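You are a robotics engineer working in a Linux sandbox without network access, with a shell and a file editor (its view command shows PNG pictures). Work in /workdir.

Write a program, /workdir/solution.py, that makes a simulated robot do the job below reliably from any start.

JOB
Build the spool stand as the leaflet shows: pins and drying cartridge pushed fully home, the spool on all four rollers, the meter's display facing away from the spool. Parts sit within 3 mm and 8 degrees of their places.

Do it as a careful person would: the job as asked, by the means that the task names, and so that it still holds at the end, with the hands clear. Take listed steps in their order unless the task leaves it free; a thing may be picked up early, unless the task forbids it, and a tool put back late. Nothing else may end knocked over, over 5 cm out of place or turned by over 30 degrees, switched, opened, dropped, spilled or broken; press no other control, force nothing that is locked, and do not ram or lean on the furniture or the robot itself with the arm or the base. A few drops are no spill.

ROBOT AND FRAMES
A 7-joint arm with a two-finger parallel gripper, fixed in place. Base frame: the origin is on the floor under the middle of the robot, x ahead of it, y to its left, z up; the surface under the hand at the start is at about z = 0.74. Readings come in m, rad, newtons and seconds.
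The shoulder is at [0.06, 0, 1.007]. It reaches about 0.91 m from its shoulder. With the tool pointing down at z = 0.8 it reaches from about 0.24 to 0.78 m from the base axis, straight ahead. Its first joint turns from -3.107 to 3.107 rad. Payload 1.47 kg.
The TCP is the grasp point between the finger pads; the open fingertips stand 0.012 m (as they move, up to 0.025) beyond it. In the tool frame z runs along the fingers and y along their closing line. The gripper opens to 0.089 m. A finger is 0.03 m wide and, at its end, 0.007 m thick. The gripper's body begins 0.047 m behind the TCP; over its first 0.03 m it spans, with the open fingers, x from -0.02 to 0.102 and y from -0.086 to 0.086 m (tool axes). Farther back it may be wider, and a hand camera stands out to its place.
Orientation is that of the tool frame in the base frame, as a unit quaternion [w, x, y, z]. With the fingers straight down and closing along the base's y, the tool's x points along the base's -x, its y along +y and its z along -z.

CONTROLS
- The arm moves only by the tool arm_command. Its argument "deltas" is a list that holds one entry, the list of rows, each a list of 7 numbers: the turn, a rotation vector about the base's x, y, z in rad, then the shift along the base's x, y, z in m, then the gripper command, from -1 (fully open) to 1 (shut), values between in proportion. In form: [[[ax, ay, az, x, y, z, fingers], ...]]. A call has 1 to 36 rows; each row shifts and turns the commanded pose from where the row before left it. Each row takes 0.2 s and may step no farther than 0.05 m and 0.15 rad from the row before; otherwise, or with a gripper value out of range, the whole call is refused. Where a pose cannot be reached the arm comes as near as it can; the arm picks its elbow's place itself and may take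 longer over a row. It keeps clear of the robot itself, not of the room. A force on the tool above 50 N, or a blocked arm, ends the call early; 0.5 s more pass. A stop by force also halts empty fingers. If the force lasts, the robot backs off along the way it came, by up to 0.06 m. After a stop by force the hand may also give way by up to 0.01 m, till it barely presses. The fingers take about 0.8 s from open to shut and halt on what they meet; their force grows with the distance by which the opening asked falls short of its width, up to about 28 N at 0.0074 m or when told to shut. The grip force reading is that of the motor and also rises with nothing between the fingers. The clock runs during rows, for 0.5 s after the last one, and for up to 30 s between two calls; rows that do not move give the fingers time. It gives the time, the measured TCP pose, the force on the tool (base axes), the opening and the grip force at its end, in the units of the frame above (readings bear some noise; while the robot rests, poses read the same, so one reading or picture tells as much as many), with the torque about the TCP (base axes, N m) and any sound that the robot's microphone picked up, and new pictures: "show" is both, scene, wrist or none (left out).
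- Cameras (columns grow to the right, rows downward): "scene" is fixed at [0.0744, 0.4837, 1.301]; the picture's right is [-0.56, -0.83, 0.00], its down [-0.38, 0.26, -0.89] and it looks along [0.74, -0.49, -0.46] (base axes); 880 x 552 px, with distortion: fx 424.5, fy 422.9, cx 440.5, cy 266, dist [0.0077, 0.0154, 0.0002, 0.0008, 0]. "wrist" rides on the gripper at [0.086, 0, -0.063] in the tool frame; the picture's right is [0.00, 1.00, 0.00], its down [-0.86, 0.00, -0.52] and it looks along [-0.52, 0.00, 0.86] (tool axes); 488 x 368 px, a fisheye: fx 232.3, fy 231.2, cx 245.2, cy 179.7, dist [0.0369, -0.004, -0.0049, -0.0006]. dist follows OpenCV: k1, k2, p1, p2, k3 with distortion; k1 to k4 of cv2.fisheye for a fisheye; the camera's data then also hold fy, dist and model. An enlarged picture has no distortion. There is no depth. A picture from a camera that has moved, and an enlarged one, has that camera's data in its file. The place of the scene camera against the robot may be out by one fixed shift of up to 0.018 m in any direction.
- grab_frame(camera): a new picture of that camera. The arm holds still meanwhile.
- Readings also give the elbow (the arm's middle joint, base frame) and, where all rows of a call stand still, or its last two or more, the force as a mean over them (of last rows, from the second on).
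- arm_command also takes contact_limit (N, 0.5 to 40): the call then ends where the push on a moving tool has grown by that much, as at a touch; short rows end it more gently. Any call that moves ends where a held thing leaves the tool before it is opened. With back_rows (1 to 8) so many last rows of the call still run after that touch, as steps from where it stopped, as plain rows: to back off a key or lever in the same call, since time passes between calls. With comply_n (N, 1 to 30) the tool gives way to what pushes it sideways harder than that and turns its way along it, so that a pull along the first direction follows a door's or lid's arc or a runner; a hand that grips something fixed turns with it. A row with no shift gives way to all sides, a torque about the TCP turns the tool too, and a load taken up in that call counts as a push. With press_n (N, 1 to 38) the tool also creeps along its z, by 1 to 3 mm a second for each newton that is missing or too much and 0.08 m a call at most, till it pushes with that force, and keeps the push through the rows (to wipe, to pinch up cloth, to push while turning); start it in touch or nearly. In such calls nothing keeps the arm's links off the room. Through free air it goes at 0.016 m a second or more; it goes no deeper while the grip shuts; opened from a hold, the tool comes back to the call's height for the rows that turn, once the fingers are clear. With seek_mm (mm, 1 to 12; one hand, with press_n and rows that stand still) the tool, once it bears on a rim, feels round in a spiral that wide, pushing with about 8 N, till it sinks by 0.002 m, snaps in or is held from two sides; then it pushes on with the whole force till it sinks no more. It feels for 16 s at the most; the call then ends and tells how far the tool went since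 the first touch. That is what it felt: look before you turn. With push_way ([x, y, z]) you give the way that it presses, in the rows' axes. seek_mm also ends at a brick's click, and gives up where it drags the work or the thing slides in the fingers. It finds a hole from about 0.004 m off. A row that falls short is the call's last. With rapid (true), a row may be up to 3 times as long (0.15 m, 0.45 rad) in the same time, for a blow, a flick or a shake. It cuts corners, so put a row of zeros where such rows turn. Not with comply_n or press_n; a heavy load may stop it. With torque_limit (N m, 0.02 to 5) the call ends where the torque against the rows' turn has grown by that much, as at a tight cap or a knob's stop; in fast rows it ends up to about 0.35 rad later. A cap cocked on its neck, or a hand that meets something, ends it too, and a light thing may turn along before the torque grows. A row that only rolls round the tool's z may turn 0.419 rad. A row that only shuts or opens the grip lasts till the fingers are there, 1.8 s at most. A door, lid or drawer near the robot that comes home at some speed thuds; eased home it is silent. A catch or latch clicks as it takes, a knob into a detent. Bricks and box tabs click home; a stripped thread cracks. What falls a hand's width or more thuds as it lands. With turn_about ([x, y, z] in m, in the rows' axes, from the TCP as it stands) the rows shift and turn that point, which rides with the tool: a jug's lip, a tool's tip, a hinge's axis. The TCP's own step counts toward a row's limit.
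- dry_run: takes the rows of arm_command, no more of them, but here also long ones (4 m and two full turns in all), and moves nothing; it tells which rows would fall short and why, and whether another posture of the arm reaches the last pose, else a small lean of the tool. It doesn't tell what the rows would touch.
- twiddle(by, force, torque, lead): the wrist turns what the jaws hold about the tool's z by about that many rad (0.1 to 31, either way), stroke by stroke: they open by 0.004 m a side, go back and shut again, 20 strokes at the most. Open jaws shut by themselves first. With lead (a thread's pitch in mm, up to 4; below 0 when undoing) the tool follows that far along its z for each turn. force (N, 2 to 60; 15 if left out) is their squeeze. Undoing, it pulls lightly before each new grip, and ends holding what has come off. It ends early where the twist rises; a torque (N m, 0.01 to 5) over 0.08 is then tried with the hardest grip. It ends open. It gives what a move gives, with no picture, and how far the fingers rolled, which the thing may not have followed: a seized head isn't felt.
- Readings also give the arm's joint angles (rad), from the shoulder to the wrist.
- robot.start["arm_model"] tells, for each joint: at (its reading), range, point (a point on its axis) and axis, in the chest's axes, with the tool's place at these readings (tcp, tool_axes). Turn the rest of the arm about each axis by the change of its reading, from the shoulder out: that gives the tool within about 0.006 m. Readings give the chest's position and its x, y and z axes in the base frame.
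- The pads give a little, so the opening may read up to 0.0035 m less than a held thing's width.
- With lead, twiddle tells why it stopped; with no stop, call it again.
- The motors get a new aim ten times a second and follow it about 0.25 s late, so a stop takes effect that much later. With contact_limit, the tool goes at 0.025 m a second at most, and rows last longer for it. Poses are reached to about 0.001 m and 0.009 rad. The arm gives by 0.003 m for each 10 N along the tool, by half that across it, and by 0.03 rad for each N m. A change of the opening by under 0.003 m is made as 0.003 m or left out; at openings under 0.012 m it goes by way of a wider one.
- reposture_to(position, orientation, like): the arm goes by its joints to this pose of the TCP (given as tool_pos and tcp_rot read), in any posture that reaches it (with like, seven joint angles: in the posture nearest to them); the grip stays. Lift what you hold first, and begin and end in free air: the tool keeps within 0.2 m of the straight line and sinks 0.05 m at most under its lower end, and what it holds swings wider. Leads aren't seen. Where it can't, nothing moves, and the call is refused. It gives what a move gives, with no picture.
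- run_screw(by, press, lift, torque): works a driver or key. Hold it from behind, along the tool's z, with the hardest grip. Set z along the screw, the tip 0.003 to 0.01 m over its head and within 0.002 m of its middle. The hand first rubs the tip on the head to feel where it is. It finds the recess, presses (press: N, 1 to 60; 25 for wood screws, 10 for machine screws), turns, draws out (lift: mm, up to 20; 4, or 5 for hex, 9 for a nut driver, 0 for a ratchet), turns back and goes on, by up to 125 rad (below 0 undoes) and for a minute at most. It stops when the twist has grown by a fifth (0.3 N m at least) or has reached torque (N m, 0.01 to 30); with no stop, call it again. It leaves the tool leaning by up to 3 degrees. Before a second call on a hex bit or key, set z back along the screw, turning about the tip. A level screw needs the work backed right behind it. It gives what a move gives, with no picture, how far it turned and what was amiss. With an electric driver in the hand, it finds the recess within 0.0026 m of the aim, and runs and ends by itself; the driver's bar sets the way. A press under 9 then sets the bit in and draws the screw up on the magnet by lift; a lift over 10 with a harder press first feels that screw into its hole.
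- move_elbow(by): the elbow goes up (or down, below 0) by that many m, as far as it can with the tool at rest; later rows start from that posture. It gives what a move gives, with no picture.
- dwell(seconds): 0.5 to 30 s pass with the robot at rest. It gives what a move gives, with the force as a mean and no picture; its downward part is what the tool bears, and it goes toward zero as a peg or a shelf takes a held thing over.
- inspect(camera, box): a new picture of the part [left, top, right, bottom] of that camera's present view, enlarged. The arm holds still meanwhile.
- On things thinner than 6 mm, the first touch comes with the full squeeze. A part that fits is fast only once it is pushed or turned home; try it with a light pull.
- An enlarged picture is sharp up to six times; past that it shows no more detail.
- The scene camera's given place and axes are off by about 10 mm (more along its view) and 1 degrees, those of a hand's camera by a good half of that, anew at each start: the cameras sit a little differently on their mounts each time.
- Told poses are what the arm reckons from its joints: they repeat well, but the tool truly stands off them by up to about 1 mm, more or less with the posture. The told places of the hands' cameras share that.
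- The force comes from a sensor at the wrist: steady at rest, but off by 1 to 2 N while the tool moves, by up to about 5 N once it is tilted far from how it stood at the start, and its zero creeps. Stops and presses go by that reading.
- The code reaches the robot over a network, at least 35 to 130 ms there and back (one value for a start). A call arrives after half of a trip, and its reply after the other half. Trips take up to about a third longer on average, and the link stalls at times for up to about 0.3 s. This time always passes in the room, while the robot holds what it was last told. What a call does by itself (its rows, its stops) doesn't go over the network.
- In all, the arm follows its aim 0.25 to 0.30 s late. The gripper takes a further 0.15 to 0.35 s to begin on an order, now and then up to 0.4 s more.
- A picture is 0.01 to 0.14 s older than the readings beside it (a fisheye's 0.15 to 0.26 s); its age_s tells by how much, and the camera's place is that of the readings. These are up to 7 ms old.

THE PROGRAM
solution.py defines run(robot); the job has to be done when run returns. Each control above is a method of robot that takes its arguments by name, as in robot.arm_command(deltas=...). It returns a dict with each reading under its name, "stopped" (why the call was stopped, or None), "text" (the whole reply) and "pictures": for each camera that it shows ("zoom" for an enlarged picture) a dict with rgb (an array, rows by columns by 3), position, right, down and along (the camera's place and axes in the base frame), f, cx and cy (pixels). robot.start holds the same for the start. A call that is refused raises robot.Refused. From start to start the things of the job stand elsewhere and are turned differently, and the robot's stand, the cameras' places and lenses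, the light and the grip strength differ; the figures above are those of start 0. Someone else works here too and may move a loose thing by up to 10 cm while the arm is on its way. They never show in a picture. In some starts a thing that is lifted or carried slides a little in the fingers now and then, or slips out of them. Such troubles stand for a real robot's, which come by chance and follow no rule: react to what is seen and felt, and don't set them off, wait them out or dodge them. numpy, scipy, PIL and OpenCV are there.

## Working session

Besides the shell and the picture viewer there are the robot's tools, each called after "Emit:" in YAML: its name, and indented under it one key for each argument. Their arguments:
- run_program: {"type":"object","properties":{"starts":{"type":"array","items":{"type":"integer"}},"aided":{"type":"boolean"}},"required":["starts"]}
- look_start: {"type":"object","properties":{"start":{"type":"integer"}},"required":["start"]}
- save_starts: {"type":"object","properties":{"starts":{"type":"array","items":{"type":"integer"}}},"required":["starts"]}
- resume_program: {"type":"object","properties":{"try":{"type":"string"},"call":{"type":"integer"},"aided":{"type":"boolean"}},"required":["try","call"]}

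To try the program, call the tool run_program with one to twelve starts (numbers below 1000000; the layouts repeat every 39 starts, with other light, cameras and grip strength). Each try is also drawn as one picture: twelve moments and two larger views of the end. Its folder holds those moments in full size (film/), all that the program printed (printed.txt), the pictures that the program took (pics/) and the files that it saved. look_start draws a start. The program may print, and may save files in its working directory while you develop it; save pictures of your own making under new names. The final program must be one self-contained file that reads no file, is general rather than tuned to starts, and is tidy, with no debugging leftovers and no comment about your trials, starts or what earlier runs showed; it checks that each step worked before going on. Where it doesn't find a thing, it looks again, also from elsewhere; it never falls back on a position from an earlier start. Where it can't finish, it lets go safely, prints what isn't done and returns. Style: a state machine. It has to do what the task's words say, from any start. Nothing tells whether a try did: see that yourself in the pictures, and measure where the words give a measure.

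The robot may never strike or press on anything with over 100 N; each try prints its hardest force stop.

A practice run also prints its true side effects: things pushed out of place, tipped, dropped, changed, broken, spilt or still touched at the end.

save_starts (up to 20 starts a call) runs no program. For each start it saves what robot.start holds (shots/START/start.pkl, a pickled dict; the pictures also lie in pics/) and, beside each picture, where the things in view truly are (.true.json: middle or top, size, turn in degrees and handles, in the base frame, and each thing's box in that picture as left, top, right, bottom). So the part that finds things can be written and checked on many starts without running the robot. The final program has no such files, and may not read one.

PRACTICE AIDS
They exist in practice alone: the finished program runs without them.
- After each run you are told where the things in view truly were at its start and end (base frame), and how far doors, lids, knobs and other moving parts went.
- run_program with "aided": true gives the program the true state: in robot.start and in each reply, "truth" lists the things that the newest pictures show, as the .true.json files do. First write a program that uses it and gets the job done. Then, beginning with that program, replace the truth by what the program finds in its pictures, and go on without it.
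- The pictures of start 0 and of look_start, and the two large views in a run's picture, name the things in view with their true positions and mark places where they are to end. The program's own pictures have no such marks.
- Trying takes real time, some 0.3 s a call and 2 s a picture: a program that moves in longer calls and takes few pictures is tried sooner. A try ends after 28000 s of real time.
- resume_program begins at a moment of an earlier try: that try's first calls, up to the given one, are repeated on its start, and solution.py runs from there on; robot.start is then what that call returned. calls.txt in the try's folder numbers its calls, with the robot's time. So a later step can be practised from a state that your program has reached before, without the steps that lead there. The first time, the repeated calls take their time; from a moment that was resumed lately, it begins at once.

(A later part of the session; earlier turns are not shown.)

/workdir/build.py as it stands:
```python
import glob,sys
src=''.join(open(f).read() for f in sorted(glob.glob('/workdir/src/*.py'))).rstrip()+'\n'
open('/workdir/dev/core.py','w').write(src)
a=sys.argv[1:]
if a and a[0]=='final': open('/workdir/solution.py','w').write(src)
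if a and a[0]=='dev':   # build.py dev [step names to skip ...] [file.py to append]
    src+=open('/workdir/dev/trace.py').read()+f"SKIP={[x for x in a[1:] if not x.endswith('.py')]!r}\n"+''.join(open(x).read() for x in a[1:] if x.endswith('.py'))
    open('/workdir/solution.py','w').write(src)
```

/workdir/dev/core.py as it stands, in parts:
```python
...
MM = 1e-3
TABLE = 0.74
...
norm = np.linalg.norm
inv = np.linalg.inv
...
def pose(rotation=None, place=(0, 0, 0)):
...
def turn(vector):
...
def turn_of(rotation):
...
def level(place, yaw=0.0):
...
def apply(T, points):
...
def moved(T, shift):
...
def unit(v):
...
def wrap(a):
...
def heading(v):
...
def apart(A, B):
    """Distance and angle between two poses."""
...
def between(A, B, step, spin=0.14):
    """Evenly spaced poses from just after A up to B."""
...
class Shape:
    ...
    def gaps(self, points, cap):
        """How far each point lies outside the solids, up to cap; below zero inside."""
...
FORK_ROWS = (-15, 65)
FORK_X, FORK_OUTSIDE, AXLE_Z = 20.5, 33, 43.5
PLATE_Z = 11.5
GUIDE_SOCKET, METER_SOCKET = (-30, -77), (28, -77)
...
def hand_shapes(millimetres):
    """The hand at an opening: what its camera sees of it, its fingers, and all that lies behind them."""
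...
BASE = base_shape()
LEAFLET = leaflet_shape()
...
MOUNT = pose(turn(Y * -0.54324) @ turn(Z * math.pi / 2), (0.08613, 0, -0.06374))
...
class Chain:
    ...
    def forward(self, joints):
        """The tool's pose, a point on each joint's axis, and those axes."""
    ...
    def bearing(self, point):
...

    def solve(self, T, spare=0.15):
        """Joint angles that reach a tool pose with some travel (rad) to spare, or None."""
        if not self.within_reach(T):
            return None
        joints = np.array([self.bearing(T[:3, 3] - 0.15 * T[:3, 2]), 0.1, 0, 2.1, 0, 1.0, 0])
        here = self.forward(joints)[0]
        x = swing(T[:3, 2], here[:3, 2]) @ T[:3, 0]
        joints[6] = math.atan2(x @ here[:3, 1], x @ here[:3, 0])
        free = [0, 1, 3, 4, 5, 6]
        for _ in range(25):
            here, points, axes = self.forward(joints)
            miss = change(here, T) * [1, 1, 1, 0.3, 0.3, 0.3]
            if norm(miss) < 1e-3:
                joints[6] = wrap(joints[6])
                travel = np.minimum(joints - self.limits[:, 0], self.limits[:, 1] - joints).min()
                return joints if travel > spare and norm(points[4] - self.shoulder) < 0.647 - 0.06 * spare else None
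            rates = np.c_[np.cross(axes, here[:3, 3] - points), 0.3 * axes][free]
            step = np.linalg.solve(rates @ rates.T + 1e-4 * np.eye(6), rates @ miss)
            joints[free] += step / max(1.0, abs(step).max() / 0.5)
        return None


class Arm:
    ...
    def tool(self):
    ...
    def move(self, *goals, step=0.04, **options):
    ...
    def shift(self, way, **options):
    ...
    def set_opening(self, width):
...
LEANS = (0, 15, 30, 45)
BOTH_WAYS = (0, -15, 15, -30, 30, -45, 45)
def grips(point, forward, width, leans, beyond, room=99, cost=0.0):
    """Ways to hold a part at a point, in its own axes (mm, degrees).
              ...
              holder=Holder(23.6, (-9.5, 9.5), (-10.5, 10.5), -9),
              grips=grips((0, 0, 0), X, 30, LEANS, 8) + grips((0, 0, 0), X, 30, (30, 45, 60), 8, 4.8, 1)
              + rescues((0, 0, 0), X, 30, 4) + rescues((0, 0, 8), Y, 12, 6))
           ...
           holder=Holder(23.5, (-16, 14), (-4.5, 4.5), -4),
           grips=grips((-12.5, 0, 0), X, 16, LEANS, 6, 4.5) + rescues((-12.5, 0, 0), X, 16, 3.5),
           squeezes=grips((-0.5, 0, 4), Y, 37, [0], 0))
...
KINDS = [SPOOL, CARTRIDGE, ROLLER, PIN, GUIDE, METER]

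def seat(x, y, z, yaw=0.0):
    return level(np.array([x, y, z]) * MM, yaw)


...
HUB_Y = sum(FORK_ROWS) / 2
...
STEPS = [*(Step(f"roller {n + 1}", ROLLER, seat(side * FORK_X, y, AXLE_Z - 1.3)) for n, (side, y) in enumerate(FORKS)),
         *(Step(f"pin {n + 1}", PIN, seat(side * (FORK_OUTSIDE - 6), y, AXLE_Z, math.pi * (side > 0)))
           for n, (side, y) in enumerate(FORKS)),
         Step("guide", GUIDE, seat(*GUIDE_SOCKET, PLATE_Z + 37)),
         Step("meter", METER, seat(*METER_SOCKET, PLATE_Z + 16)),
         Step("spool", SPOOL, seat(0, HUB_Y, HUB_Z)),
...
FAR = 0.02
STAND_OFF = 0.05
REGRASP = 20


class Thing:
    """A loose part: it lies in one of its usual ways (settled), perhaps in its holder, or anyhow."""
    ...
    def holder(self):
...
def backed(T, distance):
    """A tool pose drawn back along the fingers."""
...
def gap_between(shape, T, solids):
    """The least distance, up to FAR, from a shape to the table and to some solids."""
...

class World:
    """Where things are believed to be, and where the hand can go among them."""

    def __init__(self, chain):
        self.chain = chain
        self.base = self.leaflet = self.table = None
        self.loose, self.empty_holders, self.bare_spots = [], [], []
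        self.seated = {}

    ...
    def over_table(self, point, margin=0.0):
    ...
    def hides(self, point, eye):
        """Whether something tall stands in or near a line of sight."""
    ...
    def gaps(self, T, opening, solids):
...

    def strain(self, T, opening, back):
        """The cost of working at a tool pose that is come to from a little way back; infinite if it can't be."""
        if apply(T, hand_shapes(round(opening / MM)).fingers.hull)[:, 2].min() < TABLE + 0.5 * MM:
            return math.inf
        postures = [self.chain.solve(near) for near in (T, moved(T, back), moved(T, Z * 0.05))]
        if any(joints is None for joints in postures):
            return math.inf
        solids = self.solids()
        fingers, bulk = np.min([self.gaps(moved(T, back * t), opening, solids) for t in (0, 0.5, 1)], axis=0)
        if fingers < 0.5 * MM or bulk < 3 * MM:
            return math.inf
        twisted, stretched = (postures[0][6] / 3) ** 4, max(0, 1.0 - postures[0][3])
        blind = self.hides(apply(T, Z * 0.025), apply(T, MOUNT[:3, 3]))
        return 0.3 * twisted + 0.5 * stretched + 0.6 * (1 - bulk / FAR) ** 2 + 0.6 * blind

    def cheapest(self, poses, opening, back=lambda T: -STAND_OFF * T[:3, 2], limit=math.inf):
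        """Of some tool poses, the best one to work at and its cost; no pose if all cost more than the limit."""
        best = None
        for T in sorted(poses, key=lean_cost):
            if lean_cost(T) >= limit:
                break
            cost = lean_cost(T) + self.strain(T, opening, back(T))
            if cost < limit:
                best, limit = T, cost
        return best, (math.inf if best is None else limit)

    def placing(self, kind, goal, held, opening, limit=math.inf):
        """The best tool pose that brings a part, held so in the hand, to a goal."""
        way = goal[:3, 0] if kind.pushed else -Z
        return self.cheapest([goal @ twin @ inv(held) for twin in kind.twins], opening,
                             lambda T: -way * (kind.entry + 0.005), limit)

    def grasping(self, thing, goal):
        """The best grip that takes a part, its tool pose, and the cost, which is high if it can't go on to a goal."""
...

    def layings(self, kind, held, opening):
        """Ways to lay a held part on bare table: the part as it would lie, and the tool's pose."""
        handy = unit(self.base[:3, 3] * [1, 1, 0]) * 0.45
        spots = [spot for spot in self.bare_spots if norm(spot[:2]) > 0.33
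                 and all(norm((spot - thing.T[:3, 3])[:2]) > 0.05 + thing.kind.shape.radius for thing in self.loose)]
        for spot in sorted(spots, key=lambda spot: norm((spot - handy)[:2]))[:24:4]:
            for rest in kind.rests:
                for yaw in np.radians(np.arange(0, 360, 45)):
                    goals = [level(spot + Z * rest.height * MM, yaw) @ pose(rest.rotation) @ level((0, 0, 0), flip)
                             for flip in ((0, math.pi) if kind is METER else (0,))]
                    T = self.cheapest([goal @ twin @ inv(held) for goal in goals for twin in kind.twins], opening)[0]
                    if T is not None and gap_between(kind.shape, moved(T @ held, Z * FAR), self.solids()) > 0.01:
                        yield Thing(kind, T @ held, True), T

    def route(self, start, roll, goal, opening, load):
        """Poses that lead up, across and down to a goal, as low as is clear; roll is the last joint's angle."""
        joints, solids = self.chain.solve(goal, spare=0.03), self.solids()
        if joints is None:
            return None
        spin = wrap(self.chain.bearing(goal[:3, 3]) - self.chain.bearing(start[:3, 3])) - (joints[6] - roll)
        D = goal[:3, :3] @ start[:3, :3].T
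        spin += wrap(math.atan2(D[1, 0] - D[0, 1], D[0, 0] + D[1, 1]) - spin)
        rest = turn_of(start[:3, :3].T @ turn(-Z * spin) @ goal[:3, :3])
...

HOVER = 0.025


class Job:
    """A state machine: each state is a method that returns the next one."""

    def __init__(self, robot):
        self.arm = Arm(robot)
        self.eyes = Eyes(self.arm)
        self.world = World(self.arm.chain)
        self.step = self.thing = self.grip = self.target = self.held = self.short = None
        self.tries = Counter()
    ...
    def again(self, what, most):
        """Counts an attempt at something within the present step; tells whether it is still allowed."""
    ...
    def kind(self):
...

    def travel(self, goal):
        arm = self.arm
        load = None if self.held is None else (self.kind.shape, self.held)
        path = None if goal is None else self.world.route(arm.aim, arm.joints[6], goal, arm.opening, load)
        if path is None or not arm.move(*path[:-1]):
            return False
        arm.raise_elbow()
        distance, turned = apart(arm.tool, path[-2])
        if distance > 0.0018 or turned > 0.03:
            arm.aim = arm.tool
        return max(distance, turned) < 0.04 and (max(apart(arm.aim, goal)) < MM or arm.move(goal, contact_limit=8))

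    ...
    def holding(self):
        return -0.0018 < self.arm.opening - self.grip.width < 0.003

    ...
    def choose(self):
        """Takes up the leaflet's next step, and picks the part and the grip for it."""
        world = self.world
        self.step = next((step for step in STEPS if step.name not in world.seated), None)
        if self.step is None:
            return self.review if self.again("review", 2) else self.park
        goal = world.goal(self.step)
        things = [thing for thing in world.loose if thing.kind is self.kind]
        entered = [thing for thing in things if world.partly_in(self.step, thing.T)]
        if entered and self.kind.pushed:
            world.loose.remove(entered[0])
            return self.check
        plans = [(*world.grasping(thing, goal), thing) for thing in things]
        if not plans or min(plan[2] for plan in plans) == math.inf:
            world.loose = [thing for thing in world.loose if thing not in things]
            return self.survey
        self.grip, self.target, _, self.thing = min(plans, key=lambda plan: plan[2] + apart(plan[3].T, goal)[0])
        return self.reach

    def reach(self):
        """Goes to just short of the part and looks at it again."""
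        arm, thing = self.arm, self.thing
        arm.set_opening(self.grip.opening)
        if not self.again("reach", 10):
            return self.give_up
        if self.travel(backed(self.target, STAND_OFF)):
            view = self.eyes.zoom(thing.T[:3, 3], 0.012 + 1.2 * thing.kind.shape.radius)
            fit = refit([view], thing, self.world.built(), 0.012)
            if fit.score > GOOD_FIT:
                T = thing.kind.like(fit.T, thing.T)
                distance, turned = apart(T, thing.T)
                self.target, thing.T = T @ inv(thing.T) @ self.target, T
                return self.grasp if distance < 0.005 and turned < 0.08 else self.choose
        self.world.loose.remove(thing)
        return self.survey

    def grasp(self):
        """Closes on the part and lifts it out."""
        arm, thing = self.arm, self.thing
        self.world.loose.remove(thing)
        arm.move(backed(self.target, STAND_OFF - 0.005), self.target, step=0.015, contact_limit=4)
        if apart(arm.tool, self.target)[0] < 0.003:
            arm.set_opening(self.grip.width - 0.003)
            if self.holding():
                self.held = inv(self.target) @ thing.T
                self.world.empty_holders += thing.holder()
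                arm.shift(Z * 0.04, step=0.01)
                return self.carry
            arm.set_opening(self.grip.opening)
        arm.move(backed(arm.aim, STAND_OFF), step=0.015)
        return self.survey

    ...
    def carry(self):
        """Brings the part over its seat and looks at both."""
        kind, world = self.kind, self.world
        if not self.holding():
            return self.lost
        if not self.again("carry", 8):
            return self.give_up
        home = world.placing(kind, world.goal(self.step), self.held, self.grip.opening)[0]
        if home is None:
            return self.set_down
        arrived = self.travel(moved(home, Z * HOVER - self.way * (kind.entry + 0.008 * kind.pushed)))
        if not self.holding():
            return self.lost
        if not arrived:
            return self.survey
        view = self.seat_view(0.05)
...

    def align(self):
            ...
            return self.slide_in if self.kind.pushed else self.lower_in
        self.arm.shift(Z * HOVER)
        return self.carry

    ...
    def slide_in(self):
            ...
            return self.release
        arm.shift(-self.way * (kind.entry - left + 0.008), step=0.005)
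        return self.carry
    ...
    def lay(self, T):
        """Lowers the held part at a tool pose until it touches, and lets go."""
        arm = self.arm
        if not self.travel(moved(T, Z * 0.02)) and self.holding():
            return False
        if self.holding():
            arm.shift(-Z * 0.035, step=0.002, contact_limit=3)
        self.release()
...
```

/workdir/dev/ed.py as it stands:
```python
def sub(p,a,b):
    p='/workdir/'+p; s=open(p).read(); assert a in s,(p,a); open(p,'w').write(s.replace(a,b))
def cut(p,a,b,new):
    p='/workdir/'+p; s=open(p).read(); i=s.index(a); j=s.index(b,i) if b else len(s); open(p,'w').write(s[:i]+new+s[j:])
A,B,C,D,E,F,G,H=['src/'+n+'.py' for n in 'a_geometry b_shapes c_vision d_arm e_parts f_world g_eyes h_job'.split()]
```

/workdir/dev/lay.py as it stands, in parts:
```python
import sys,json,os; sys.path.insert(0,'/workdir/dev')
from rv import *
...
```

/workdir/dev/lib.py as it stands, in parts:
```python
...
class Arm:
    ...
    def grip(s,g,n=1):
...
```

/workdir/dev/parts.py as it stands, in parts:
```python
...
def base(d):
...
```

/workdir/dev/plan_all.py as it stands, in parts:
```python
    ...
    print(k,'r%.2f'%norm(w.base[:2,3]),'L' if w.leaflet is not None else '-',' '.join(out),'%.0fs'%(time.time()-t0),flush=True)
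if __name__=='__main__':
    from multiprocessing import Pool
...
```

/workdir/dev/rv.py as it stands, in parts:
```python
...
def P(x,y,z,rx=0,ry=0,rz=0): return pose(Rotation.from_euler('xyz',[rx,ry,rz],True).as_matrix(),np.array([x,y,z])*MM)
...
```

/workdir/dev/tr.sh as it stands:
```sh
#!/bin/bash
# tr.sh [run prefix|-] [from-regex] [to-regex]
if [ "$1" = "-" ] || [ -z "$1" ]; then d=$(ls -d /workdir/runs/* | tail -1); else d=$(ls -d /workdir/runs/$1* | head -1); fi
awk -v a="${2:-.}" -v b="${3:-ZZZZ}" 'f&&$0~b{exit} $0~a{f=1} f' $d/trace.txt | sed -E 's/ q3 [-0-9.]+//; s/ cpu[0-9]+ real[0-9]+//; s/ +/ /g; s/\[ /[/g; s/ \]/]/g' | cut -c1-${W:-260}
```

```bash
cd /workdir; PYTHONPATH=dev python3 - <<'E'
from ed import *
cut(F,'    def route(self',None,'''    def turning(self, start, roll, goal):
        """The tool's turn to a goal, from the last joint's angle roll: about the upright, and in its own axes."""
        joints = self.chain.solve(goal, spare=0)
        spin = wrap(self.chain.bearing(goal[:3, 3]) - self.chain.bearing(start[:3, 3])) - (joints[6] - roll)
        D = goal[:3, :3] @ start[:3, :3].T
        spin += wrap(math.atan2(D[1, 0] - D[0, 1], D[0, 0] + D[1, 1]) - spin)
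        return spin, turn_of(start[:3, :3].T @ turn(-Z * spin) @ goal[:3, :3])

    def route(self, start, roll, goal, opening, load):
        """Poses that lead up, across and down to a goal, as low as is clear."""
        solids, (spin, rest) = self.solids(), self.turning(start, roll, goal)

        def clear(T, margin, laden):
            carried = gap_between(load[0], T @ load[1], solids) if load and laden else FAR
            return min(carried, *self.gaps(T, opening, solids)) > margin

        def over(T, height):
            places = [np.r_[T[:2, 3] - pull * unit(T[:2, 3]), height] for pull in (0, 0.03, 0.06, 0.1, 0.15)]
            return next((place for place in places if norm(place - T[:3, 3]) < 0.01
                         or self.chain.solve(pose(T[:3, :3], place), spare=0.05) is not None), places[2])

        lowest = max(start[2, 3], goal[2, 3])
        for height in np.arange(lowest, max(lowest, 1.12) + 0.01, 0.025):
            a, b = over(start, height), over(goal, height)
            count = 1 + int(max(norm(b - a) / 0.035, (abs(spin) + norm(rest)) / 0.135))
            across = []
            for t in np.linspace(0, 1, count + 1):
                place = a + t * (b - a)
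                place[:2] *= max(1.0, min(0.32, norm(a[:2]), norm(b[:2])) / norm(place[:2]))
                across.append(pose(turn(Z * spin * t) @ start[:3, :3] @ turn(rest * t), place))
            if (all(clear(T, 0.015, True) for T in across)
                    and all(clear(T, 0, norm((T - start)[:2, 3]) > MM) for T in between(start, across[0], 0.02))
                    and all(clear(T, 0, True) for T in between(across[-1], goal, 0.02))):
                return across + [goal]
        return None

    def relief(self, margin):
        """A function that gives, under any points, the height of the table or of what stands on it, grown by a margin."""
        def cells(points):
            return np.clip((points[..., :2] + 1.2) / PATCH, 0, len(steps) - 1).astype(int)

        steps = np.arange(-1.2, 1.2, PATCH) + PATCH / 2
        heights = np.full((len(steps),) * 2, TABLE + margin)
        for shape, T in self.solids():
            for corners, planes in zip(shape.corners, shape.planes):
                corners, planes = apply(T, corners), planes @ inv(T)
                xs, ys = map(slice, cells(corners.min(0) - margin), cells(corners.max(0) + margin) + 1)
                rise = np.where(abs(planes[:, 2]) < 1e-6, 1e-6, planes[:, 2])
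                z = (margin - planes[:, 3] - steps[xs, None, None] * planes[:, 0] - steps[ys, None] * planes[:, 1]) / rise
                top, bottom = z[..., rise > 0].min(-1), z[..., rise < 0].max(-1)
                heights[xs, ys] = np.maximum(heights[xs, ys], np.where(top > bottom, top, 0))
        return lambda points: heights[tuple(np.moveaxis(cells(points), -1, 0))]

    def low_route(self, start, roll, goal, opening, load):
        """Poses that carry a load just over the table, round or over what is in the way, so that it can't fall far."""
        relief, (spin, rest) = self.relief(0.008), self.turning(start, roll, goal)
        hand, way, turned = hand_shapes(round(opening / MM)), (goal - start)[:3, 3], abs(spin) + norm(rest)
        shares = np.linspace(0, 1, 8 + int(max(norm(way) / 0.005, turned / 0.05)))
        rotations = np.array([turn(Z * spin * t) @ start[:3, :3] @ turn(rest * t) for t in shares])
        points = np.vstack([hand.fingers.sparse, hand.bulk.sparse, apply(load[1], load[0].sparse)])
        points = points @ rotations.transpose(0, 2, 1)
        ways = []
        for bow, skew in [(0, 1), *itertools.product(norm(way) * np.linspace(-0.6, 0.6, 10), (0.6, 1, 1.7))]:
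            places = start[:3, 3] + np.outer(shares, way)
            places += np.outer(bow * np.sin(math.pi * shares ** skew), unit(np.cross(Z, way)))
            least = (relief(points + places[:, None]) - points[..., 2]).max(1) + 0.003
            least[[0, -1]] = np.maximum(least[[0, -1]], places[[0, -1], 2])
            run = np.r_[0, np.cumsum(np.maximum(norm(np.diff(places[:, :2], axis=0), axis=1), 0.05 * turned * shares[1]))]
            places[:, 2] = (least - 1.5 * abs(run[:, None] - run)).max(1)
            rows = np.maximum(norm(np.diff(places, axis=0), axis=1) / 0.018, turned * shares[1] / 0.13)
            risk = (places[:, 2] + points[..., 2].min(1) - TABLE) * [1 if self.over_table(p, 0.1) else 3 for p in places]
            ways.append((rows @ risk[1:], places, np.r_[0, np.cumsum(rows)]))
        for _, places, rows in sorted(ways, key=lambda way: way[0]):
            picks = np.interp(np.linspace(0, rows[-1], 2 + int(rows[-1])), rows, shares)
            path = [pose(turn(Z * spin * t) @ start[:3, :3] @ turn(rest * t), [np.interp(t, shares, c) for c in places.T])
                    for t in picks]
            if all(self.chain.solve(T, spare=0.03) is not None for T in path):
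                return between(start, path[0], 0.008) + path + [goal]
        return None


''')
sub(F,'REGRASP = 20\n','REGRASP = 20\nPATCH = 0.003\n')
cut(F,'    def strain(','    def cheapest','''    def strain(self, T, opening, back):
        """The cost of working at a tool pose that is come to from a little way back; infinite if it can't be."""
        if apply(T, hand_shapes(round(opening / MM)).fingers.hull)[:, 2].min() < TABLE + 0.5 * MM:
            return math.inf
        postures = [self.chain.solve(near, spare=0.05) for near in (moved(T, back + Z * 0.03), moved(T, back), T)]
        if any(joints is None for joints in postures):
            return math.inf
        solids = self.solids()
        fingers, bulk = np.min([self.gaps(moved(T, back * t), opening, solids) for t in (0, 0.5, 1)], axis=0)
        if fingers < 0.3 * MM or bulk < 1.5 * MM:
            return math.inf
        twisted, stretched = (postures[-1][6] / 3) ** 4, max(0, 1.0 - postures[-1][3])
        tight = fingers < 0.8 * MM or bulk < 3 * MM or not all(self.chain.has_spare(j, 0.17) for j in postures)
        blind = self.hides(apply(T, Z * 0.025), apply(T, MOUNT[:3, 3]))
        return 0.3 * twisted + 0.5 * stretched + 0.6 * (1 - bulk / FAR) ** 2 + 0.6 * blind + 4 * tight

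''')
sub(F,'lambda T: -way * (kind.entry + 0.005), limit)','lambda T: -way * (kind.entry + HOVER), limit)')
sub(F,'STAND_OFF = 0.05\n','STAND_OFF = 0.05\nHOVER = 0.012\n')
sub(H,'HOVER = 0.025\n\n\n','')
sub(D,'''                travel = np.minimum(joints - self.limits[:, 0], self.limits[:, 1] - joints).min()
                return joints if travel > spare and norm(points[4] - self.shoulder) < 0.647 - 0.06 * spare else None
''','''                return joints if self.has_spare(joints, spare) else None
''')
sub(D,'''    def solve(self, T, spare=0.15):
        """Joint angles that reach a tool pose with some travel (rad) to spare, or None."""''','''    def has_spare(self, joints, spare):
        """Whether all joints have some travel (rad) left, and the arm is short of being stretched out."""
        travel = np.minimum(joints - self.limits[:, 0], self.limits[:, 1] - joints).min()
        return travel > spare and norm(self.forward(joints)[1][4] - self.shoulder) < 0.647 - 0.06 * spare

    def solve(self, T, spare=0.15):
        """Joint angles that reach a tool pose with some travel to spare, or None."""''')
cut(H,'    def travel(','        if path is None or','''    def travel(self, goal, low=False):
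        arm, world = self.arm, self.world
        if goal is None or arm.chain.solve(goal, spare=0.02) is None:
            return False
        trip = arm.aim, arm.joints[6], goal, arm.opening, None if self.held is None else (self.kind.shape, self.held)
        path = low and world.low_route(*trip) or world.route(*trip)
''')
sub(H,'self.travel(moved(home, Z * HOVER - self.way * (kind.entry + 0.008 * kind.pushed)))','self.travel(moved(home, -self.way * (kind.entry + HOVER)), low=True)')
sub(H,'''                arm.shift(Z * 0.04, step=0.01)
''','')
sub(H,'self.arm.shift(Z * HOVER)','self.arm.shift(-self.way * HOVER)')
sub(H,'kind.entry - left + 0.008','kind.entry - left + HOVER')
sub(H,'if not self.travel(moved(T, Z * 0.02)) and self.holding():','if not self.travel(moved(T, Z * HOVER), low=True) and self.holding():')
sub(H,'arm.shift(-Z * 0.035, step=0.002','arm.shift(-Z * 2 * HOVER, step=0.002')
E
python3 build.py dev; cat > dev/t13.py <<'E'
from lay import *
import time
def test(k,draw=False):
    w=world(k); out=[]; ims=[]
    for step in STEPS:
        goal=w.goal(step); things=[t for t in w.loose if t.kind is step.kind]
        g,T,c,th=min([(*w.grasping(t,goal),t) for t in things],key=lambda p:p[2]+apart(p[3].T,goal)[0])
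        w.loose.remove(th); w.empty_holders+=th.holder()
        if c<20:
            held=inv(T)@th.T; kind=step.kind; home=w.placing(kind,goal,held,g.opening)[0]; way=goal[:3,0] if kind.pushed else -Z
            t0=time.time(); a=(T,w.chain.solve(T,0)[6],moved(home,-way*(kind.entry+HOVER)),g.width,(kind.shape,held)); p=w.low_route(*a); dt=time.time()-t0
            if p is None: out.append('NONE' if w.route(*a) is None else 'high')
            else:
                h=[(apply(P@held,kind.shape.hull)[:,2].min()-TABLE)*1e3 for P in p]; S=w.solids()
                fine=[Q for A,B in zip(p[3:],p[4:]) for Q in between(A,B,.005)]
                gap=min(min(gap_between(kind.shape,Q@held,S),*w.gaps(Q,g.width,S)) for Q in fine) if draw else 0
                out.append('%d/%.0f'%(len(p),np.mean(h)))
                if draw: print(step.name,'%.1fs gap %.1f'%(dt,gap*1e3),' '.join('%.0f'%x for x in h))
        else: out.append('regrasp')
        w.seated[step.name]=step.seat
    print(k,*out,flush=True)
if len(sys.argv)>1: test(int(sys.argv[1]),True)
else:
    from multiprocessing import Pool
    Pool(2).map(test,range(39),1)
E
cd dev; python3 t13.py 0; python3 t13.py 5
```

```text
roller 1 0.1s gap 6.1 15 20 26 26 26 26 26 26 22 19 17 11 11 11 11 11 11 11 11 11 11 11 12 16 18 31 46 56 61 64 64
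roller 2 0.0s gap 6.5 15 20 26 26 26 20 12 15 28 42 53 63 64 64
roller 3 0.1s gap 6.5 15 20 26 26 26 25 26 26 26 26 13 11 11 11 11 11 11 11 11 11 11 11 11 15 17 27 41 56 63 64 64
roller 4 0.1s gap 6.8 15 20 26 26 26 23 26 26 19 18 11 12 17 22 33 47 56 61 64 64
pin 1 0.1s gap 7.8 24 31 31 30 23 11 11 11 11 11 11 12 21 36 36
pin 2 0.0s gap 7.9 24 31 31 31 29 23 14 11 11 11 21 36 36
pin 3 0.1s gap 8.0 24 31 31 30 29 31 31 29 23 11 11 11 11 11 11 14 17 21 36 36
pin 4 0.1s gap 6.8 24 31 31 30 29 31 31 29 26 15 11 15 29 43 57 63 58 43 29 36 36
guide 0.1s gap 5.4 12 18 25 25 25 18 11 11 11 11 11 11 11 11 11 11 11 14 22 22 22 30 30 34 35 35
meter 0.1s gap 7.0 5 11 11 11 11 11 11 11 11 11 11 11 11 11 11 11 11 11 11 12 19 26 24 11 22 30 30 31 31
spool 0.1s gap 7.1 26 34 42 42 42 42 42 42 31 16 11 11 11 11 11 21 36 51 56 60 58 58 65 65
cartridge 0.0s gap 11.0 14 20 27 27 27 27 29 43 57 71 85 85
0 31/24 14/34 31/24 20/31 15/21 13/24 20/22 21/33 26/19 29/15 24/37 12/43
roller 1 0.1s gap 6.4 15 20 26 26 26 17 11 11 12 16 26 40 54 62 64 64
roller 2 0.1s gap 6.5 15 20 26 26 26 19 15 11 11 11 11 11 11 16 25 34 36 49 57 62 60 64 64
roller 3 0.1s gap 6.0 15 20 26 26 26 19 11 11 11 11 11 11 11 11 11 11 11 15 23 37 52 63 64 64
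roller 4 0.1s gap 8.1 15 20 26 26 26 19 11 11 11 11 11 11 11 11 11 11 11 18 30 45 60 66 67 64 64 64
pin 1 0.1s gap 7.7 24 31 31 31 30 29 24 24 24 20 11 16 18 21 36 36
pin 2 0.1s gap 6.7 24 31 31 31 31 29 27 26 26 25 19 12 12 12 13 13 13 13 14 14 14 14 20 27 28 34 35 35 35 32 43 57 51 36 36
pin 3 0.1s gap 8.1 24 31 31 31 31 29 26 26 26 24 13 11 11 11 11 11 11 11 11 11 11 17 21 36 36
pin 4 0.1s gap 6.4 24 31 31 30 24 11 11 11 11 11 11 11 11 11 11 11 11 12 12 12 12 12 13 13 13 13 13 13 14 14 14 22 30 45 60 62 64 65 66 67 66 66 62 60 46 36
guide 0.1s gap 6.6 12 18 25 25 25 19 11 11 11 11 11 11 11 11 11 11 11 11 11 11 11 11 16 29 34 35 35
meter 0.1s gap 5.3 5 11 11 11 11 11 11 11 11 11 11 11 11 11 11 11 17 20 27 29 23 30 31 31
spool 0.1s gap 8.5 26 34 42 42 42 42 42 44 55 61 67 68 68 65 65 65
5 16/31 23/30 24/24 26/28 16/25 35/26 25/20 46/28 27/17 24/16 16/52 regrasp
```

```bash
cd /workdir; PYTHONPATH=dev python3 - <<'E'
from ed import *
sub(F,'''    def relief(self, margin):
        """A function that gives, under any points, the height of the table or of what stands on it, grown by a margin."""
        def cells(points):
            return np.clip((points[..., :2] + 1.2) / PATCH, 0, len(steps) - 1).astype(int)

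        steps = np.arange(-1.2, 1.2, PATCH) + PATCH / 2
        heights = np.full((len(steps),) * 2, TABLE + margin)
        for shape, T in self.solids():
            for corners, planes in zip(shape.corners, shape.planes):
                corners, planes = apply(T, corners), planes @ inv(T)
                xs, ys = map(slice, cells(corners.min(0) - margin), cells(corners.max(0) + margin) + 1)
                rise = np.where(abs(planes[:, 2]) < 1e-6, 1e-6, planes[:, 2])
                z = (margin - planes[:, 3] - steps[xs, None, None] * planes[:, 0] - steps[ys, None] * planes[:, 1]) / rise
                top, bottom = z[..., rise > 0].min(-1), z[..., rise < 0].max(-1)
                heights[xs, ys] = np.maximum(heights[xs, ys], np.where(top > bottom, top, 0))
        return lambda points: heights[tuple(np.moveaxis(cells(points), -1, 0))]

''','')
sub(F,'class World:','''class Relief:
    """A height map of the table and some solids, all grown by a margin."""
    CELL = 0.003
    STEPS = np.arange(-1.2, 1.2, CELL) + CELL / 2

    def __init__(self, solids, margin):
        self.heights = np.full((len(self.STEPS),) * 2, TABLE + margin)
        for shape, T in solids:
            for corners, planes in zip(shape.corners, shape.planes):
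                corners, (a, b, c, d) = apply(T, corners), (planes @ inv(T)).T
                xs, ys = map(slice, self.cells(corners.min(0) - margin), self.cells(corners.max(0) + margin) + 1)
                c = np.where(abs(c) < 1e-6, 1e-6, c)
                z = (margin - d - self.STEPS[xs, None, None] * a - self.STEPS[ys, None] * b) / c
                top, bottom = z[..., c > 0].min(-1), z[..., c < 0].max(-1)
                self.heights[xs, ys] = np.maximum(self.heights[xs, ys], np.where(top > bottom, top, 0))

    def cells(self, points):
        return np.clip(np.round((points[..., :2] - self.STEPS[0]) / self.CELL), 0, len(self.STEPS) - 1).astype(int)

    def under(self, points):
        cells = self.cells(points)
        return self.heights[cells[..., 0], cells[..., 1]]


class World:''')
sub(F,'PATCH = 0.003\n','')
sub(F,'self.relief(0.008), self','Relief(self.solids(), 0.008), self')
sub(F,'relief(points + places[:, None])','relief.under(points + places[:, None])')
sub(F,'    def layings(','''    def drawing(self):
        """A short, free slide for the base, if the places where the hand has to work on it are barely within reach."""
        points = apply(self.base, np.array([(*GUIDE_SOCKET, 0), (*METER_SOCKET, 0), (95, HUB_Y, 0)]) * MM)
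        way = max((self.chain.shoulder - points) * [1, 1, 0], key=norm)
        relief = Relief([(shape, T) for shape, T in self.solids() if shape not in (BASE, LEAFLET)], FAR)
        shifts = [turn(Z * yaw) @ unit(way) * length for length in (0.035, 0.025) for yaw in (0, -0.5, 0.5)]
        free = (shift for shift in shifts if relief.under(apply(self.base, BASE.sparse) + shift).max() < TABLE + FAR + MM)
        return next(free, None) if norm(way) > 0.695 else None

    def layings(''')
sub(E,'\n\ndef seat(','\nBASE_GRIPS = [grip for y in FORK_ROWS for grip in grips((0, y, AXLE_Z), Y, 2 * FORK_OUTSIDE, BOTH_WAYS[:5], 10)]\n\n\ndef seat(')
sub(E,'grips=grips((0, 0, 0), X, 30, LEANS, 8) + grips','grips=grips((0, 0, 0), X, 30, LEANS[:2], 12) + grips((0, 0, 0), X, 30, LEANS, 8, cost=0.4)\n              + grips')
sub(E,'grips=grips((-12.5, 0, 0), X, 16, LEANS, 6, 4.5) + rescues','grips=grips((-12.5, 0, 0), X, 16, [0], 10, 4.5) + grips((-12.5, 0, 0), X, 16, LEANS, 6, 4.5, 0.3)\n           + rescues')
sub(H,'''        goal = world.goal(self.step)
        things =''','''        if not world.seated and self.again("draw", 1) and world.drawing() is not None:
            return self.draw_base
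        goal = world.goal(self.step)
        things =''')
sub(H,'    def reach(self):','''    def draw_base(self):
        """Takes the empty base by a pair of forks and slides it a little nearer."""
        arm, world = self.arm, self.world
        opening, shift = BASE_GRIPS[0].opening, world.drawing()
        T = world.cheapest([world.base @ grip.T for grip in BASE_GRIPS], opening)[0]
        arm.set_opening(opening)
        if T is not None and self.travel(backed(T, STAND_OFF)):
            if arm.move(T, step=0.015, contact_limit=4):
                arm.set_opening(BASE_GRIPS[0].width - SQUEEZE)
                arm.shift(shift, step=0.005, contact_limit=15)
                arm.set_opening(opening)
            arm.move(backed(arm.aim, STAND_OFF), step=0.015)
        return self.survey

    def reach(self):''')
sub(H,'self.grip.width - 0.003)','self.grip.width - SQUEEZE)')
sub(H,'class Job:','SQUEEZE = 0.0018\n\n\nclass Job:')
sub(H,'return -0.0018 < self.arm.opening - self.grip.width < 0.003','return abs(self.arm.opening - self.grip.width) < 0.003 and self.arm.reading["grip_force"] > 4')
E
cat > dev/x_drop.py <<'E'

_choose=Job.choose
def _drop(self):
    arm,w=self.arm,self.world
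    for step,p0,v,h in ((STEPS[0],(.33,.23),(0,.018,0),.011),(STEPS[4],(.45,.2),(0,.018,0),.011),(STEPS[1],(.34,-.06),(0.018,0,0),.011)):
        self.step=step; self.thing=max((t for t in w.loose if t.kind is step.kind),key=lambda t:t.T[1,3]-t.T[0,3])
        self.grip,self.target,_=w.grasping(self.thing,w.goal(step)); self.reach(); self.grasp()
        for sq in (.001,.0014):
            arm.set_opening(self.grip.opening); arm.set_opening(self.grip.width-sq); print(step.name,sq,arm.opening,arm.reading['grip_force'])
        G=level((*p0,TABLE+h+self.grip.width/2),heading(v)+math.pi/2)
        if step is STEPS[1]: G=level((.3,.12,G[2,3]),math.pi/2); v=(.009,0,0)
        T=w.placing(step.kind,G,self.held,self.grip.opening)[0]; print(self.travel(T,True))
        rows=[[0,0,0,*v,arm.fingers]]*2+[[0,0,0,*v,arm.fingers-.27]]*4
        arm.reading=arm.robot.arm_command(deltas=[rows]); arm.aim=arm.tool; self.held=None; print(step.name,'left at',arm.tool[:3,3],arm.reading['stopped'])
        arm.fingers-=.27; arm.shift(Z*.06)
        for _ in range(2):
            g=arm.robot.grab_frame(camera='scene'); _IMS.append(('drop',cv2.imencode('.jpg',g['pictures']['scene']['rgb'])[1])); arm.robot.dwell(seconds=2)
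    w.drawing=lambda:np.array([.08,0,0]); self.draw_base()
    return self.park
_drop.__name__='drop'; Job.choose=_drop
E
python3 build.py dev dev/x_drop.py; python3 -c "import solution"
```

```text
(no output)
```

Emit:
run_program:
  starts: [0]

```text
start 0: the program ran to its end; ended at 235 s after 115 calls; force stops 0; side effects: none; picture: runs/025_start0/film.png
truly, at the start (base frame, m): roller stand base middle [0.468, -0.073, 0.766], turned -93.0 degrees; orange roller middle [0.33, 0.058, 0.764], turned 1.0 degrees; yellow axle pin middle [0.329, 0.127, 0.764], turned 91.0 degrees; orange roller middle [0.386, 0.058, 0.764], turned 1.0 degrees; yellow axle pin middle [0.385, 0.127, 0.764], turned 91.0 degrees; orange roller middle [0.331, -0.196, 0.764], turned 2.0 degrees; yellow axle pin middle [0.333, -0.265, 0.764], turned 92.0 degrees; orange roller middle [0.387, -0.194, 0.764], turned 2.0 degrees; yellow axle pin middle [0.389, -0.263, 0.764], turned 92.0 degrees; small red spool middle [0.6, 0.188, 0.828], turned -91.0 degrees; white drying cartridge middle [0.505, -0.227, 0.776], turned 73.0 degrees; green filament guide middle [0.441, -0.385, 0.782], turned -79.0 degrees; damp meter middle [0.6, -0.402, 0.756], turned -148.0 degrees; roller holder middle [0.358, 0.098, 0.751], turned -89.0 degrees; cartridge rest middle [0.506, -0.223, 0.748], turned -107.0 degrees; spool chock middle [0.6, 0.188, 0.756], turned -88.0 degrees
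truly, at the end (base frame, m): roller stand base middle [0.546, -0.073, 0.766], turned -92.0 degrees; orange roller middle [0.374, 0.05, 0.764], turned -170.0 degrees; yellow axle pin middle [0.328, 0.185, 0.748], turned -174.0 degrees; orange roller middle [0.429, 0.059, 0.764], turned 10.0 degrees; yellow axle pin middle [0.417, 0.127, 0.764], turned 11.0 degrees; orange roller middle [0.331, -0.196, 0.764], turned 2.0 degrees; yellow axle pin middle [0.333, -0.265, 0.764], turned 92.0 degrees; orange roller middle [0.387, -0.194, 0.764], turned 2.0 degrees; yellow axle pin middle [0.389, -0.263, 0.764], turned 92.0 degrees; small red spool middle [0.6, 0.188, 0.828], turned -91.0 degrees; white drying cartridge middle [0.505, -0.227, 0.776], turned 73.0 degrees; green filament guide middle [0.441, -0.385, 0.782], turned -79.0 degrees; damp meter middle [0.6, -0.402, 0.756], turned -148.0 degrees; leaflet middle [0.82, 0.047, 0.873], turned -92.0 degrees; cartridge rest middle [0.506, -0.223, 0.748], turned -107.0 degrees; spool chock middle [0.6, 0.188, 0.756], turned -88.0 degrees
roller 1 0.001 0.0295 1.8
roller 1 0.0014 0.0295 23.3
False
roller 1 left at [0.33  0.166 0.793] None
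pin 1 0.001 0.0156 2.4
pin 1 0.0014 0.0156 2.2
False
pin 1 left at [0.33  0.258 0.778] None
roller 2 0.001 0.0295 2.3
roller 2 0.0014 0.0295 2.5
False
roller 2 left at [0.441 0.059 0.777] None
Not done: roller 1, roller 2, roller 3, roller 4, pin 1, pin 2, pin 3, pin 4, guide, meter, spool, cartridge.
```

```bash
cd /workdir; W=170 dev/tr.sh 025 "== drop" | head -60
```

```text
== drop None c53
 c54 t141 1 [593.8 -376.1 880.4] e [0.3 0.2 -0.2] 4 F [-0.4, 0.3, -0.1] w42.0/0 q7 -2.4 
 c55 t145 17 [330.9 57.4 880.1] e [-0.4 -0.2 -0.5] 4 F [-0.4, 0.1, -0.3] w42.0/0 q7 -1.6 
 c56 t148 3 [330.9 57.4 826.7] e [-0.4 -0.2 0.1] 3 F [-0.7, 0.1, 0.1] w42.0/0 q7 -1.6 
 #27 refit roller [330.6 57.5 763.5] [0. 0. 91.1] d [-0.7 -0.1 -0.1 -0.1 -0. -0.5] m1.76 s0.94 c1.00 seen0.92 = 1.44
 c58 t151 6 [330.9 58.2 776.2] e [0.3 0.7 -0.2] 5 F [-0.6, 0.1, 0.1] w42.0/0 q7 -1.5 
 c59 t153 1 [330.9 58.2 776.3] e [0.3 0.7 -0.1] 4 F [-0.5, 0.3, 0.1] w29.5/18 q7 -1.5 
 c60 t154 1 [331. 58.2 776.3] e [0.4 0.7 -0.1] 4 F [-0.6, 0.2, 0.0] w41.5/0 q7 -1.5 
 c61 t155 1 [330.9 58.2 776.3] e [0.3 0.7 -0.1] 4 F [-0.6, 0.3, 0.1] w29.5/2 q7 -1.5 
 c62 t157 1 [330.9 58.2 776.3] e [0.3 0.7 -0.1] 4 F [-0.6, 0.3, 0.0] w42.4/0 q7 -1.5 
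 c63 t158 1 [330.9 58.2 776.4] e [0.3 0.7 0.] 4 F [-0.7, 0.3, 0.3] w29.5/23 q7 -1.5 
 c64 t159 19 [330.2 57.9 793.4] e [-0.4 0.4 0.] 4 F [-0.6, 0.4, -0.3] w35.5/2 q7 -1.6 STOP stopped in row 4: the held thing left the tool; the commanded pose is now the m
 slip pic 28 None
 slip pic 29 None
 slip pic 30 None
 slip pic 31 None
 c70 t163 3 [330.1 165.8 853.5] e [-0.2 -0.4 0.5] 2 F [-0.4, 0.4, -0.2] w40.8/0 q7 -1.3 
 c75 t170 1 [330.1 165.8 853.4] e [-0.2 -0.4 0.4] 2 F [-0.4, 0.5, -0.3] w28.1/0 q7 -1.3 
 c76 t171 3 [328.9 150.5 853.6] e [-0.4 0. 0.6] 6 F [-0.4, 0.4, -0.2] w28.1/0 q7 -1.3 
 c78 t174 2 [329.6 150.2 828.3] e [0.3 -0.3 -0.5] 3 F [-0.5, 0.3, 0.0] w28.1/0 q7 -1.2 
 #34 refit pin [329.7 126.7 763.5] [0. -0. -88.9] d [0. 0.2 0. -0.1 -0. -64.2] m1.57 s0.99 c1.00 seen1.00 = 1.49
 c80 t177 5 [329.7 150.2 778.2] e [0.5 -0.5 -0.6] 4 F [-0.3, 0.1, 0.0] w28.1/0 q7 -1.2 
 c81 t178 1 [329.7 150.2 778.2] e [0.5 -0.5 -0.6] 4 F [-0.6, 0.1, 0.0] w15.6/19 q7 -1.2 
 c82 t180 1 [329.7 150.1 778.2] e [0.5 -0.6 -0.6] 4 F [-0.5, 0.2, -0.1] w27.6/0 q7 -1.2 
 c83 t181 1 [329.7 150.1 778.2] e [0.5 -0.6 -0.6] 4 F [-0.4, 0.2, 0.1] w15.6/2 q7 -1.2 
 c84 t182 1 [329.7 150.2 778.2] e [0.5 -0.5 -0.6] 4 F [-0.4, 0.0, -0.2] w28.3/0 q7 -1.2 
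 c85 t184 1 [329.7 150.1 778.2] e [0.5 -0.6 -0.6] 4 F [-0.3, 0.2, -0.2] w15.6/2 q7 -1.2 
 c87 t187 3 [329.5 258.4 838.8] e [0. 0.5 1.] 4 F [-0.4, 0.2, -0.6] w26.4/0 q7 -0.9 
 c92 t194 1 [329.6 258.4 838.7] e [0.1 0.5 0.9] 2 F [-0.4, 0.2, -0.5] w42.4/0 q7 -0.9 
 c93 t196 8 [387.3 57.9 838.6] e [0. -0.3 0.8] 8 F [-0.4, 0.3, -0.3] w42.4/0 q7 -1.5 
 c94 t198 2 [387. 58.3 827.4] e [-0.3 0.1 0.9] 8 F [-0.3, 0.2, -0.5] w42.4/0 q7 -1.5 
 #37 refit roller [386.9 58.4 763.6] [-0. 0. 91.1] d [-0.4 0.2 0. -0.1 -0. -0.6] m1.72 s0.95 c1.00 seen0.92 = 1.45
 c96 t201 5 [387. 58.9 776.9] e [0.1 0.5 0.4] 8 F [0.1, 0.2, -0.2] w42.4/0 q7 -1.4 
 c97 t202 1 [387.1 59. 777.1] e [0.2 0.6 0.6] 8 F [-0.1, 0.3, 0.0] w29.5/18 q7 -1.4 
 c98 t204 1 [387.1 59. 777.] e [0.2 0.6 0.5] 8 F [-0.1, 0.2, -0.4] w41.5/0 q7 -1.4 
 c99 t205 1 [387.1 59. 777.] e [0.2 0.6 0.5] 8 F [-0.2, 0.3, -0.3] w29.5/2 q7 -1.4 
 c100 t206 1 [387.1 59. 777.1] e [0.2 0.6 0.6] 8 F [-0.1, 0.2, -0.2] w42.4/0 q7 -1.4 
 c101 t208 1 [387.1 59. 777.] e [0.2 0.6 0.5] 8 F [0.0, 0.2, -0.2] w29.5/2 q7 -1.4 
 c103 t211 3 [440.8 58.6 837.1] e [-0.5 0. -0.] 6 F [-0.5, 0.3, -0.4] w40.8/0 q7 -1.5 
 c108 t218 1 [440.9 58.3 837.] e [-0.4 -0.3 -0.1] 6 F [-0.6, 0.3, -0.5] w77.5/0 q7 -1.5 
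 c109 t221 15 [532.9 -76.5 842.7] e [0. -0.1 -0.5] 1 F [-0.2, 0.1, -0.3] w77.5/0 q7 -0.1 
 c110 t224 5 [532.6 -76.1 792.9] e [-0.3 0.3 -0.3] 4 F [-0.9, 0.0, -0.3] w77.5/0 q7 -0.1 
 c111 t226 1 [532.7 -76.4 793.1] e [-0.2 0. -0.1] 4 F [0.4, 0.0, -0.4] w66.0/16 q7 -0.1 
 c112 t230 17 [612.8 -76.3 792.4] e [-0.1 0.1 -0.8] 4 F [-1.1, 0.1, -0.4] w66.0/16 q7 -0.1 
 c113 t232 1 [612.8 -76.4 793.6] e [-0.1 0. 0.4] 4 F [-0.3, 0.3, -0.3] w78.0/0 q7 -0.1 
 c114 t233 5 [613. -76.6 843.3] e [0.1 -0.2 0.1] 4 F [-0.3, 0.3, -0.6] w78.0/0 q7 -0.1 
== park roller 2 c114
 c115 t235 5 [612.4 -76.4 993.6] e [-0.5 0. 0.4] 4 F [-0.6, 0.2, -0.4] w78.0/0 q7 -0.1 
== report roller 2 c115
```

```bash
cd /workdir; sed -i 's/^SQUEEZE = 0.0018/SQUEEZE = 0.0028/' src/h_job.py; python3 - <<'E'
s=open('dev/x_drop.py').read()
i=s.index('        for sq in'); j=s.index('        G=level')
s=s[:i]+s[j:]
s=s.replace("    w.drawing=lambda:np.array([.08,0,0]); self.draw_base()\n","").replace("(.33,.23)","(.42,.24)").replace("(.45,.2)","(.5,.3)").replace("G=level((.3,.12,G[2,3]),math.pi/2); v=(.009,0,0)","G=level((.3,.25,G[2,3]),math.pi/2); v=(.009,0,0)")
open('dev/x_drop.py','w').write(s)
E
python3 build.py dev dev/x_drop.py; python3 -c "import solution"
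```

```text
(no output)
```

Emit:
run_program:
  starts: [39]

```text
start 39: the program ran to its end; ended at 216 s after 96 calls; force stops 0; side effects: none; picture: runs/026_start39/film.png
truly, at the start (base frame, m): roller stand base middle [0.468, -0.073, 0.766], turned -93.0 degrees; orange roller middle [0.33, 0.058, 0.764], turned 1.0 degrees; yellow axle pin middle [0.329, 0.127, 0.764], turned 91.0 degrees; orange roller middle [0.386, 0.058, 0.764], turned 1.0 degrees; yellow axle pin middle [0.385, 0.127, 0.764], turned 91.0 degrees; orange roller middle [0.331, -0.196, 0.764], turned 2.0 degrees; yellow axle pin middle [0.333, -0.265, 0.764], turned 92.0 degrees; orange roller middle [0.387, -0.194, 0.764], turned 2.0 degrees; yellow axle pin middle [0.389, -0.263, 0.764], turned 92.0 degrees; small red spool middle [0.6, 0.188, 0.828], turned -91.0 degrees; white drying cartridge middle [0.505, -0.227, 0.776], turned 73.0 degrees; green filament guide middle [0.441, -0.385, 0.782], turned -79.0 degrees; damp meter middle [0.6, -0.402, 0.756], turned -148.0 degrees; roller holder middle [0.358, 0.098, 0.751], turned -89.0 degrees; spool chock middle [0.6, 0.188, 0.756], turned -88.0 degrees
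truly, at the end (base frame, m): roller stand base middle [0.468, -0.073, 0.766], turned -93.0 degrees; orange roller middle [0.415, 0.353, 0.755], turned 94.0 degrees; yellow axle pin middle [0.456, 0.428, 0.747], turned 11.0 degrees; orange roller middle [0.348, 0.255, 0.755], turned -170.0 degrees; yellow axle pin middle [0.385, 0.127, 0.764], turned 11.0 degrees; orange roller middle [0.331, -0.196, 0.764], turned 2.0 degrees; yellow axle pin middle [0.333, -0.265, 0.764], turned 92.0 degrees; orange roller middle [0.387, -0.194, 0.764], turned 2.0 degrees; yellow axle pin middle [0.389, -0.263, 0.764], turned 92.0 degrees; small red spool middle [0.6, 0.188, 0.828], turned -91.0 degrees; white drying cartridge middle [0.505, -0.227, 0.776], turned 73.0 degrees; green filament guide middle [0.441, -0.385, 0.782], turned -79.0 degrees; damp meter middle [0.6, -0.402, 0.756], turned -148.0 degrees; roller holder middle [0.358, 0.098, 0.751], turned -89.0 degrees; spool chock middle [0.6, 0.188, 0.756], turned -88.0 degrees
True
roller 1 left at [0.42  0.351 0.779] None
True
pin 1 left at [0.525 0.408 0.774] None
True
roller 2 left at [0.354 0.25  0.779] None
Not done: roller 1, roller 2, roller 3, roller 4, pin 1, pin 2, pin 3, pin 4, guide, meter, spool, cartridge.
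```

```bash
cd /workdir
python3 build.py dev; cat > dev/mc.py <<'E'
import sys,time; sys.path.insert(0,'/workdir/dev')
from lay import *
kind,N={k.name:k for k in KINDS}[sys.argv[1]],int(sys.argv[2]); nr=int(sys.argv[3]) if len(sys.argv)>3 else 9; span=float(sys.argv[4]) if len(sys.argv)>4 else 1
def one(seed):
    rng=np.random.default_rng(seed)
    while 1:
        k=rng.integers(39); w=world(k); steps=[s for s in STEPS if s.kind is kind]; step=steps[rng.integers(len(steps))]
        if (d:=w.drawing()) is not None: w.base=moved(w.base,d)
        for s in STEPS[:[x.name for x in STEPS].index(step.name)+1]:
            th=[t for t in w.loose if t.kind is s.kind][0]; w.loose.remove(th); w.empty_holders+=th.holder()
            if s is not step: w.seated[s.name]=s.seat
        p=np.r_[rng.uniform(-.1,.1),rng.uniform(-.14,.14),0]*span; on=abs(p[0])<.055 and abs(p[1])<.095
        ri=rng.integers(min(len(kind.rests),nr)); r=kind.rests[ri]
        T=level(apply(w.base,p)+Z*(r.height+PLATE_Z*on)*MM,rng.uniform(0,6.3))@pose(r.rotation)
        if gap_between(kind.shape,moved(T,Z*.001),w.solids())>0: break
    th=Thing(kind,T,True); w.loose.append(th); t0=time.time(); g,_,c=w.grasping(th,w.goal(step)); out='none' if g is None else 'regrasp' if c>=REGRASP else 'direct'
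    if out=='regrasp':
        w.loose.remove(th); ways=w.layings(kind,inv(g.T),g.opening)
        if next((T for thing,T in itertools.islice(ways,30) if w.grasping(thing,w.goal(step))[2]<REGRASP),None) is None: out='stuck'
    return (int(ri),'on' if on else 'off',out),time.time()-t0,(seed,int(k),int(ri),step.name[-1],np.round(p[:2]*1e3).astype(int).tolist(),round(math.degrees(wrap(heading(T[:3,0])-heading(w.base[:3,0])))))
if __name__=='__main__':
    from multiprocessing import Pool
    R=Pool(2).map(one,range(N),1); print(sorted(Counter(r[0] for r in R).items()),'mean %.1f max %.1f s'%(np.mean([r[1] for r in R]),max(r[1] for r in R))); print([(r[0][2],*r[2]) for r in R if r[0][2] in('none','stuck')][:16])
E
cd dev; OMP_NUM_THREADS=1 python3 mc.py pin 80 2
```

```text
[((0, 'off', 'direct'), 13), ((0, 'off', 'none'), 6), ((0, 'off', 'regrasp'), 7), ((0, 'on', 'direct'), 6), ((0, 'on', 'none'), 5), ((0, 'on', 'regrasp'), 4), ((1, 'off', 'direct'), 19), ((1, 'off', 'none'), 3), ((1, 'off', 'regrasp'), 6), ((1, 'on', 'direct'), 7), ((1, 'on', 'none'), 1), ((1, 'on', 'regrasp'), 3)] mean 0.9 max 4.9 s
[('none', 4, 8, 1, '3', [80, -6], -40), ('none', 11, 5, 1, '1', [0, 28], 6), ('none', 13, 34, 1, '4', [71, 87], -88), ('none', 16, 13, 0, '2', [75, 99], 70), ('none', 19, 22, 1, '2', [85, -63], 33), ('none', 22, 30, 0, '2', [-60, -115], -47), ('none', 31, 21, 0, '4', [-86, 48], -65), ('none', 41, 32, 0, '1', [2, 29], 175), ('none', 47, 3, 0, '3', [51, -10], 91), ('none', 48, 5, 0, '2', [19, 4], -171), ('none', 51, 7, 0, '2', [82, 81], -51), ('none', 58, 37, 0, '4', [12, 124], 10), ('none', 62, 17, 0, '3', [50, 79], -46), ('none', 69, 37, 0, '3', [86, 90], -63), ('none', 70, 25, 0, '2', [45, -50], 131)]
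```

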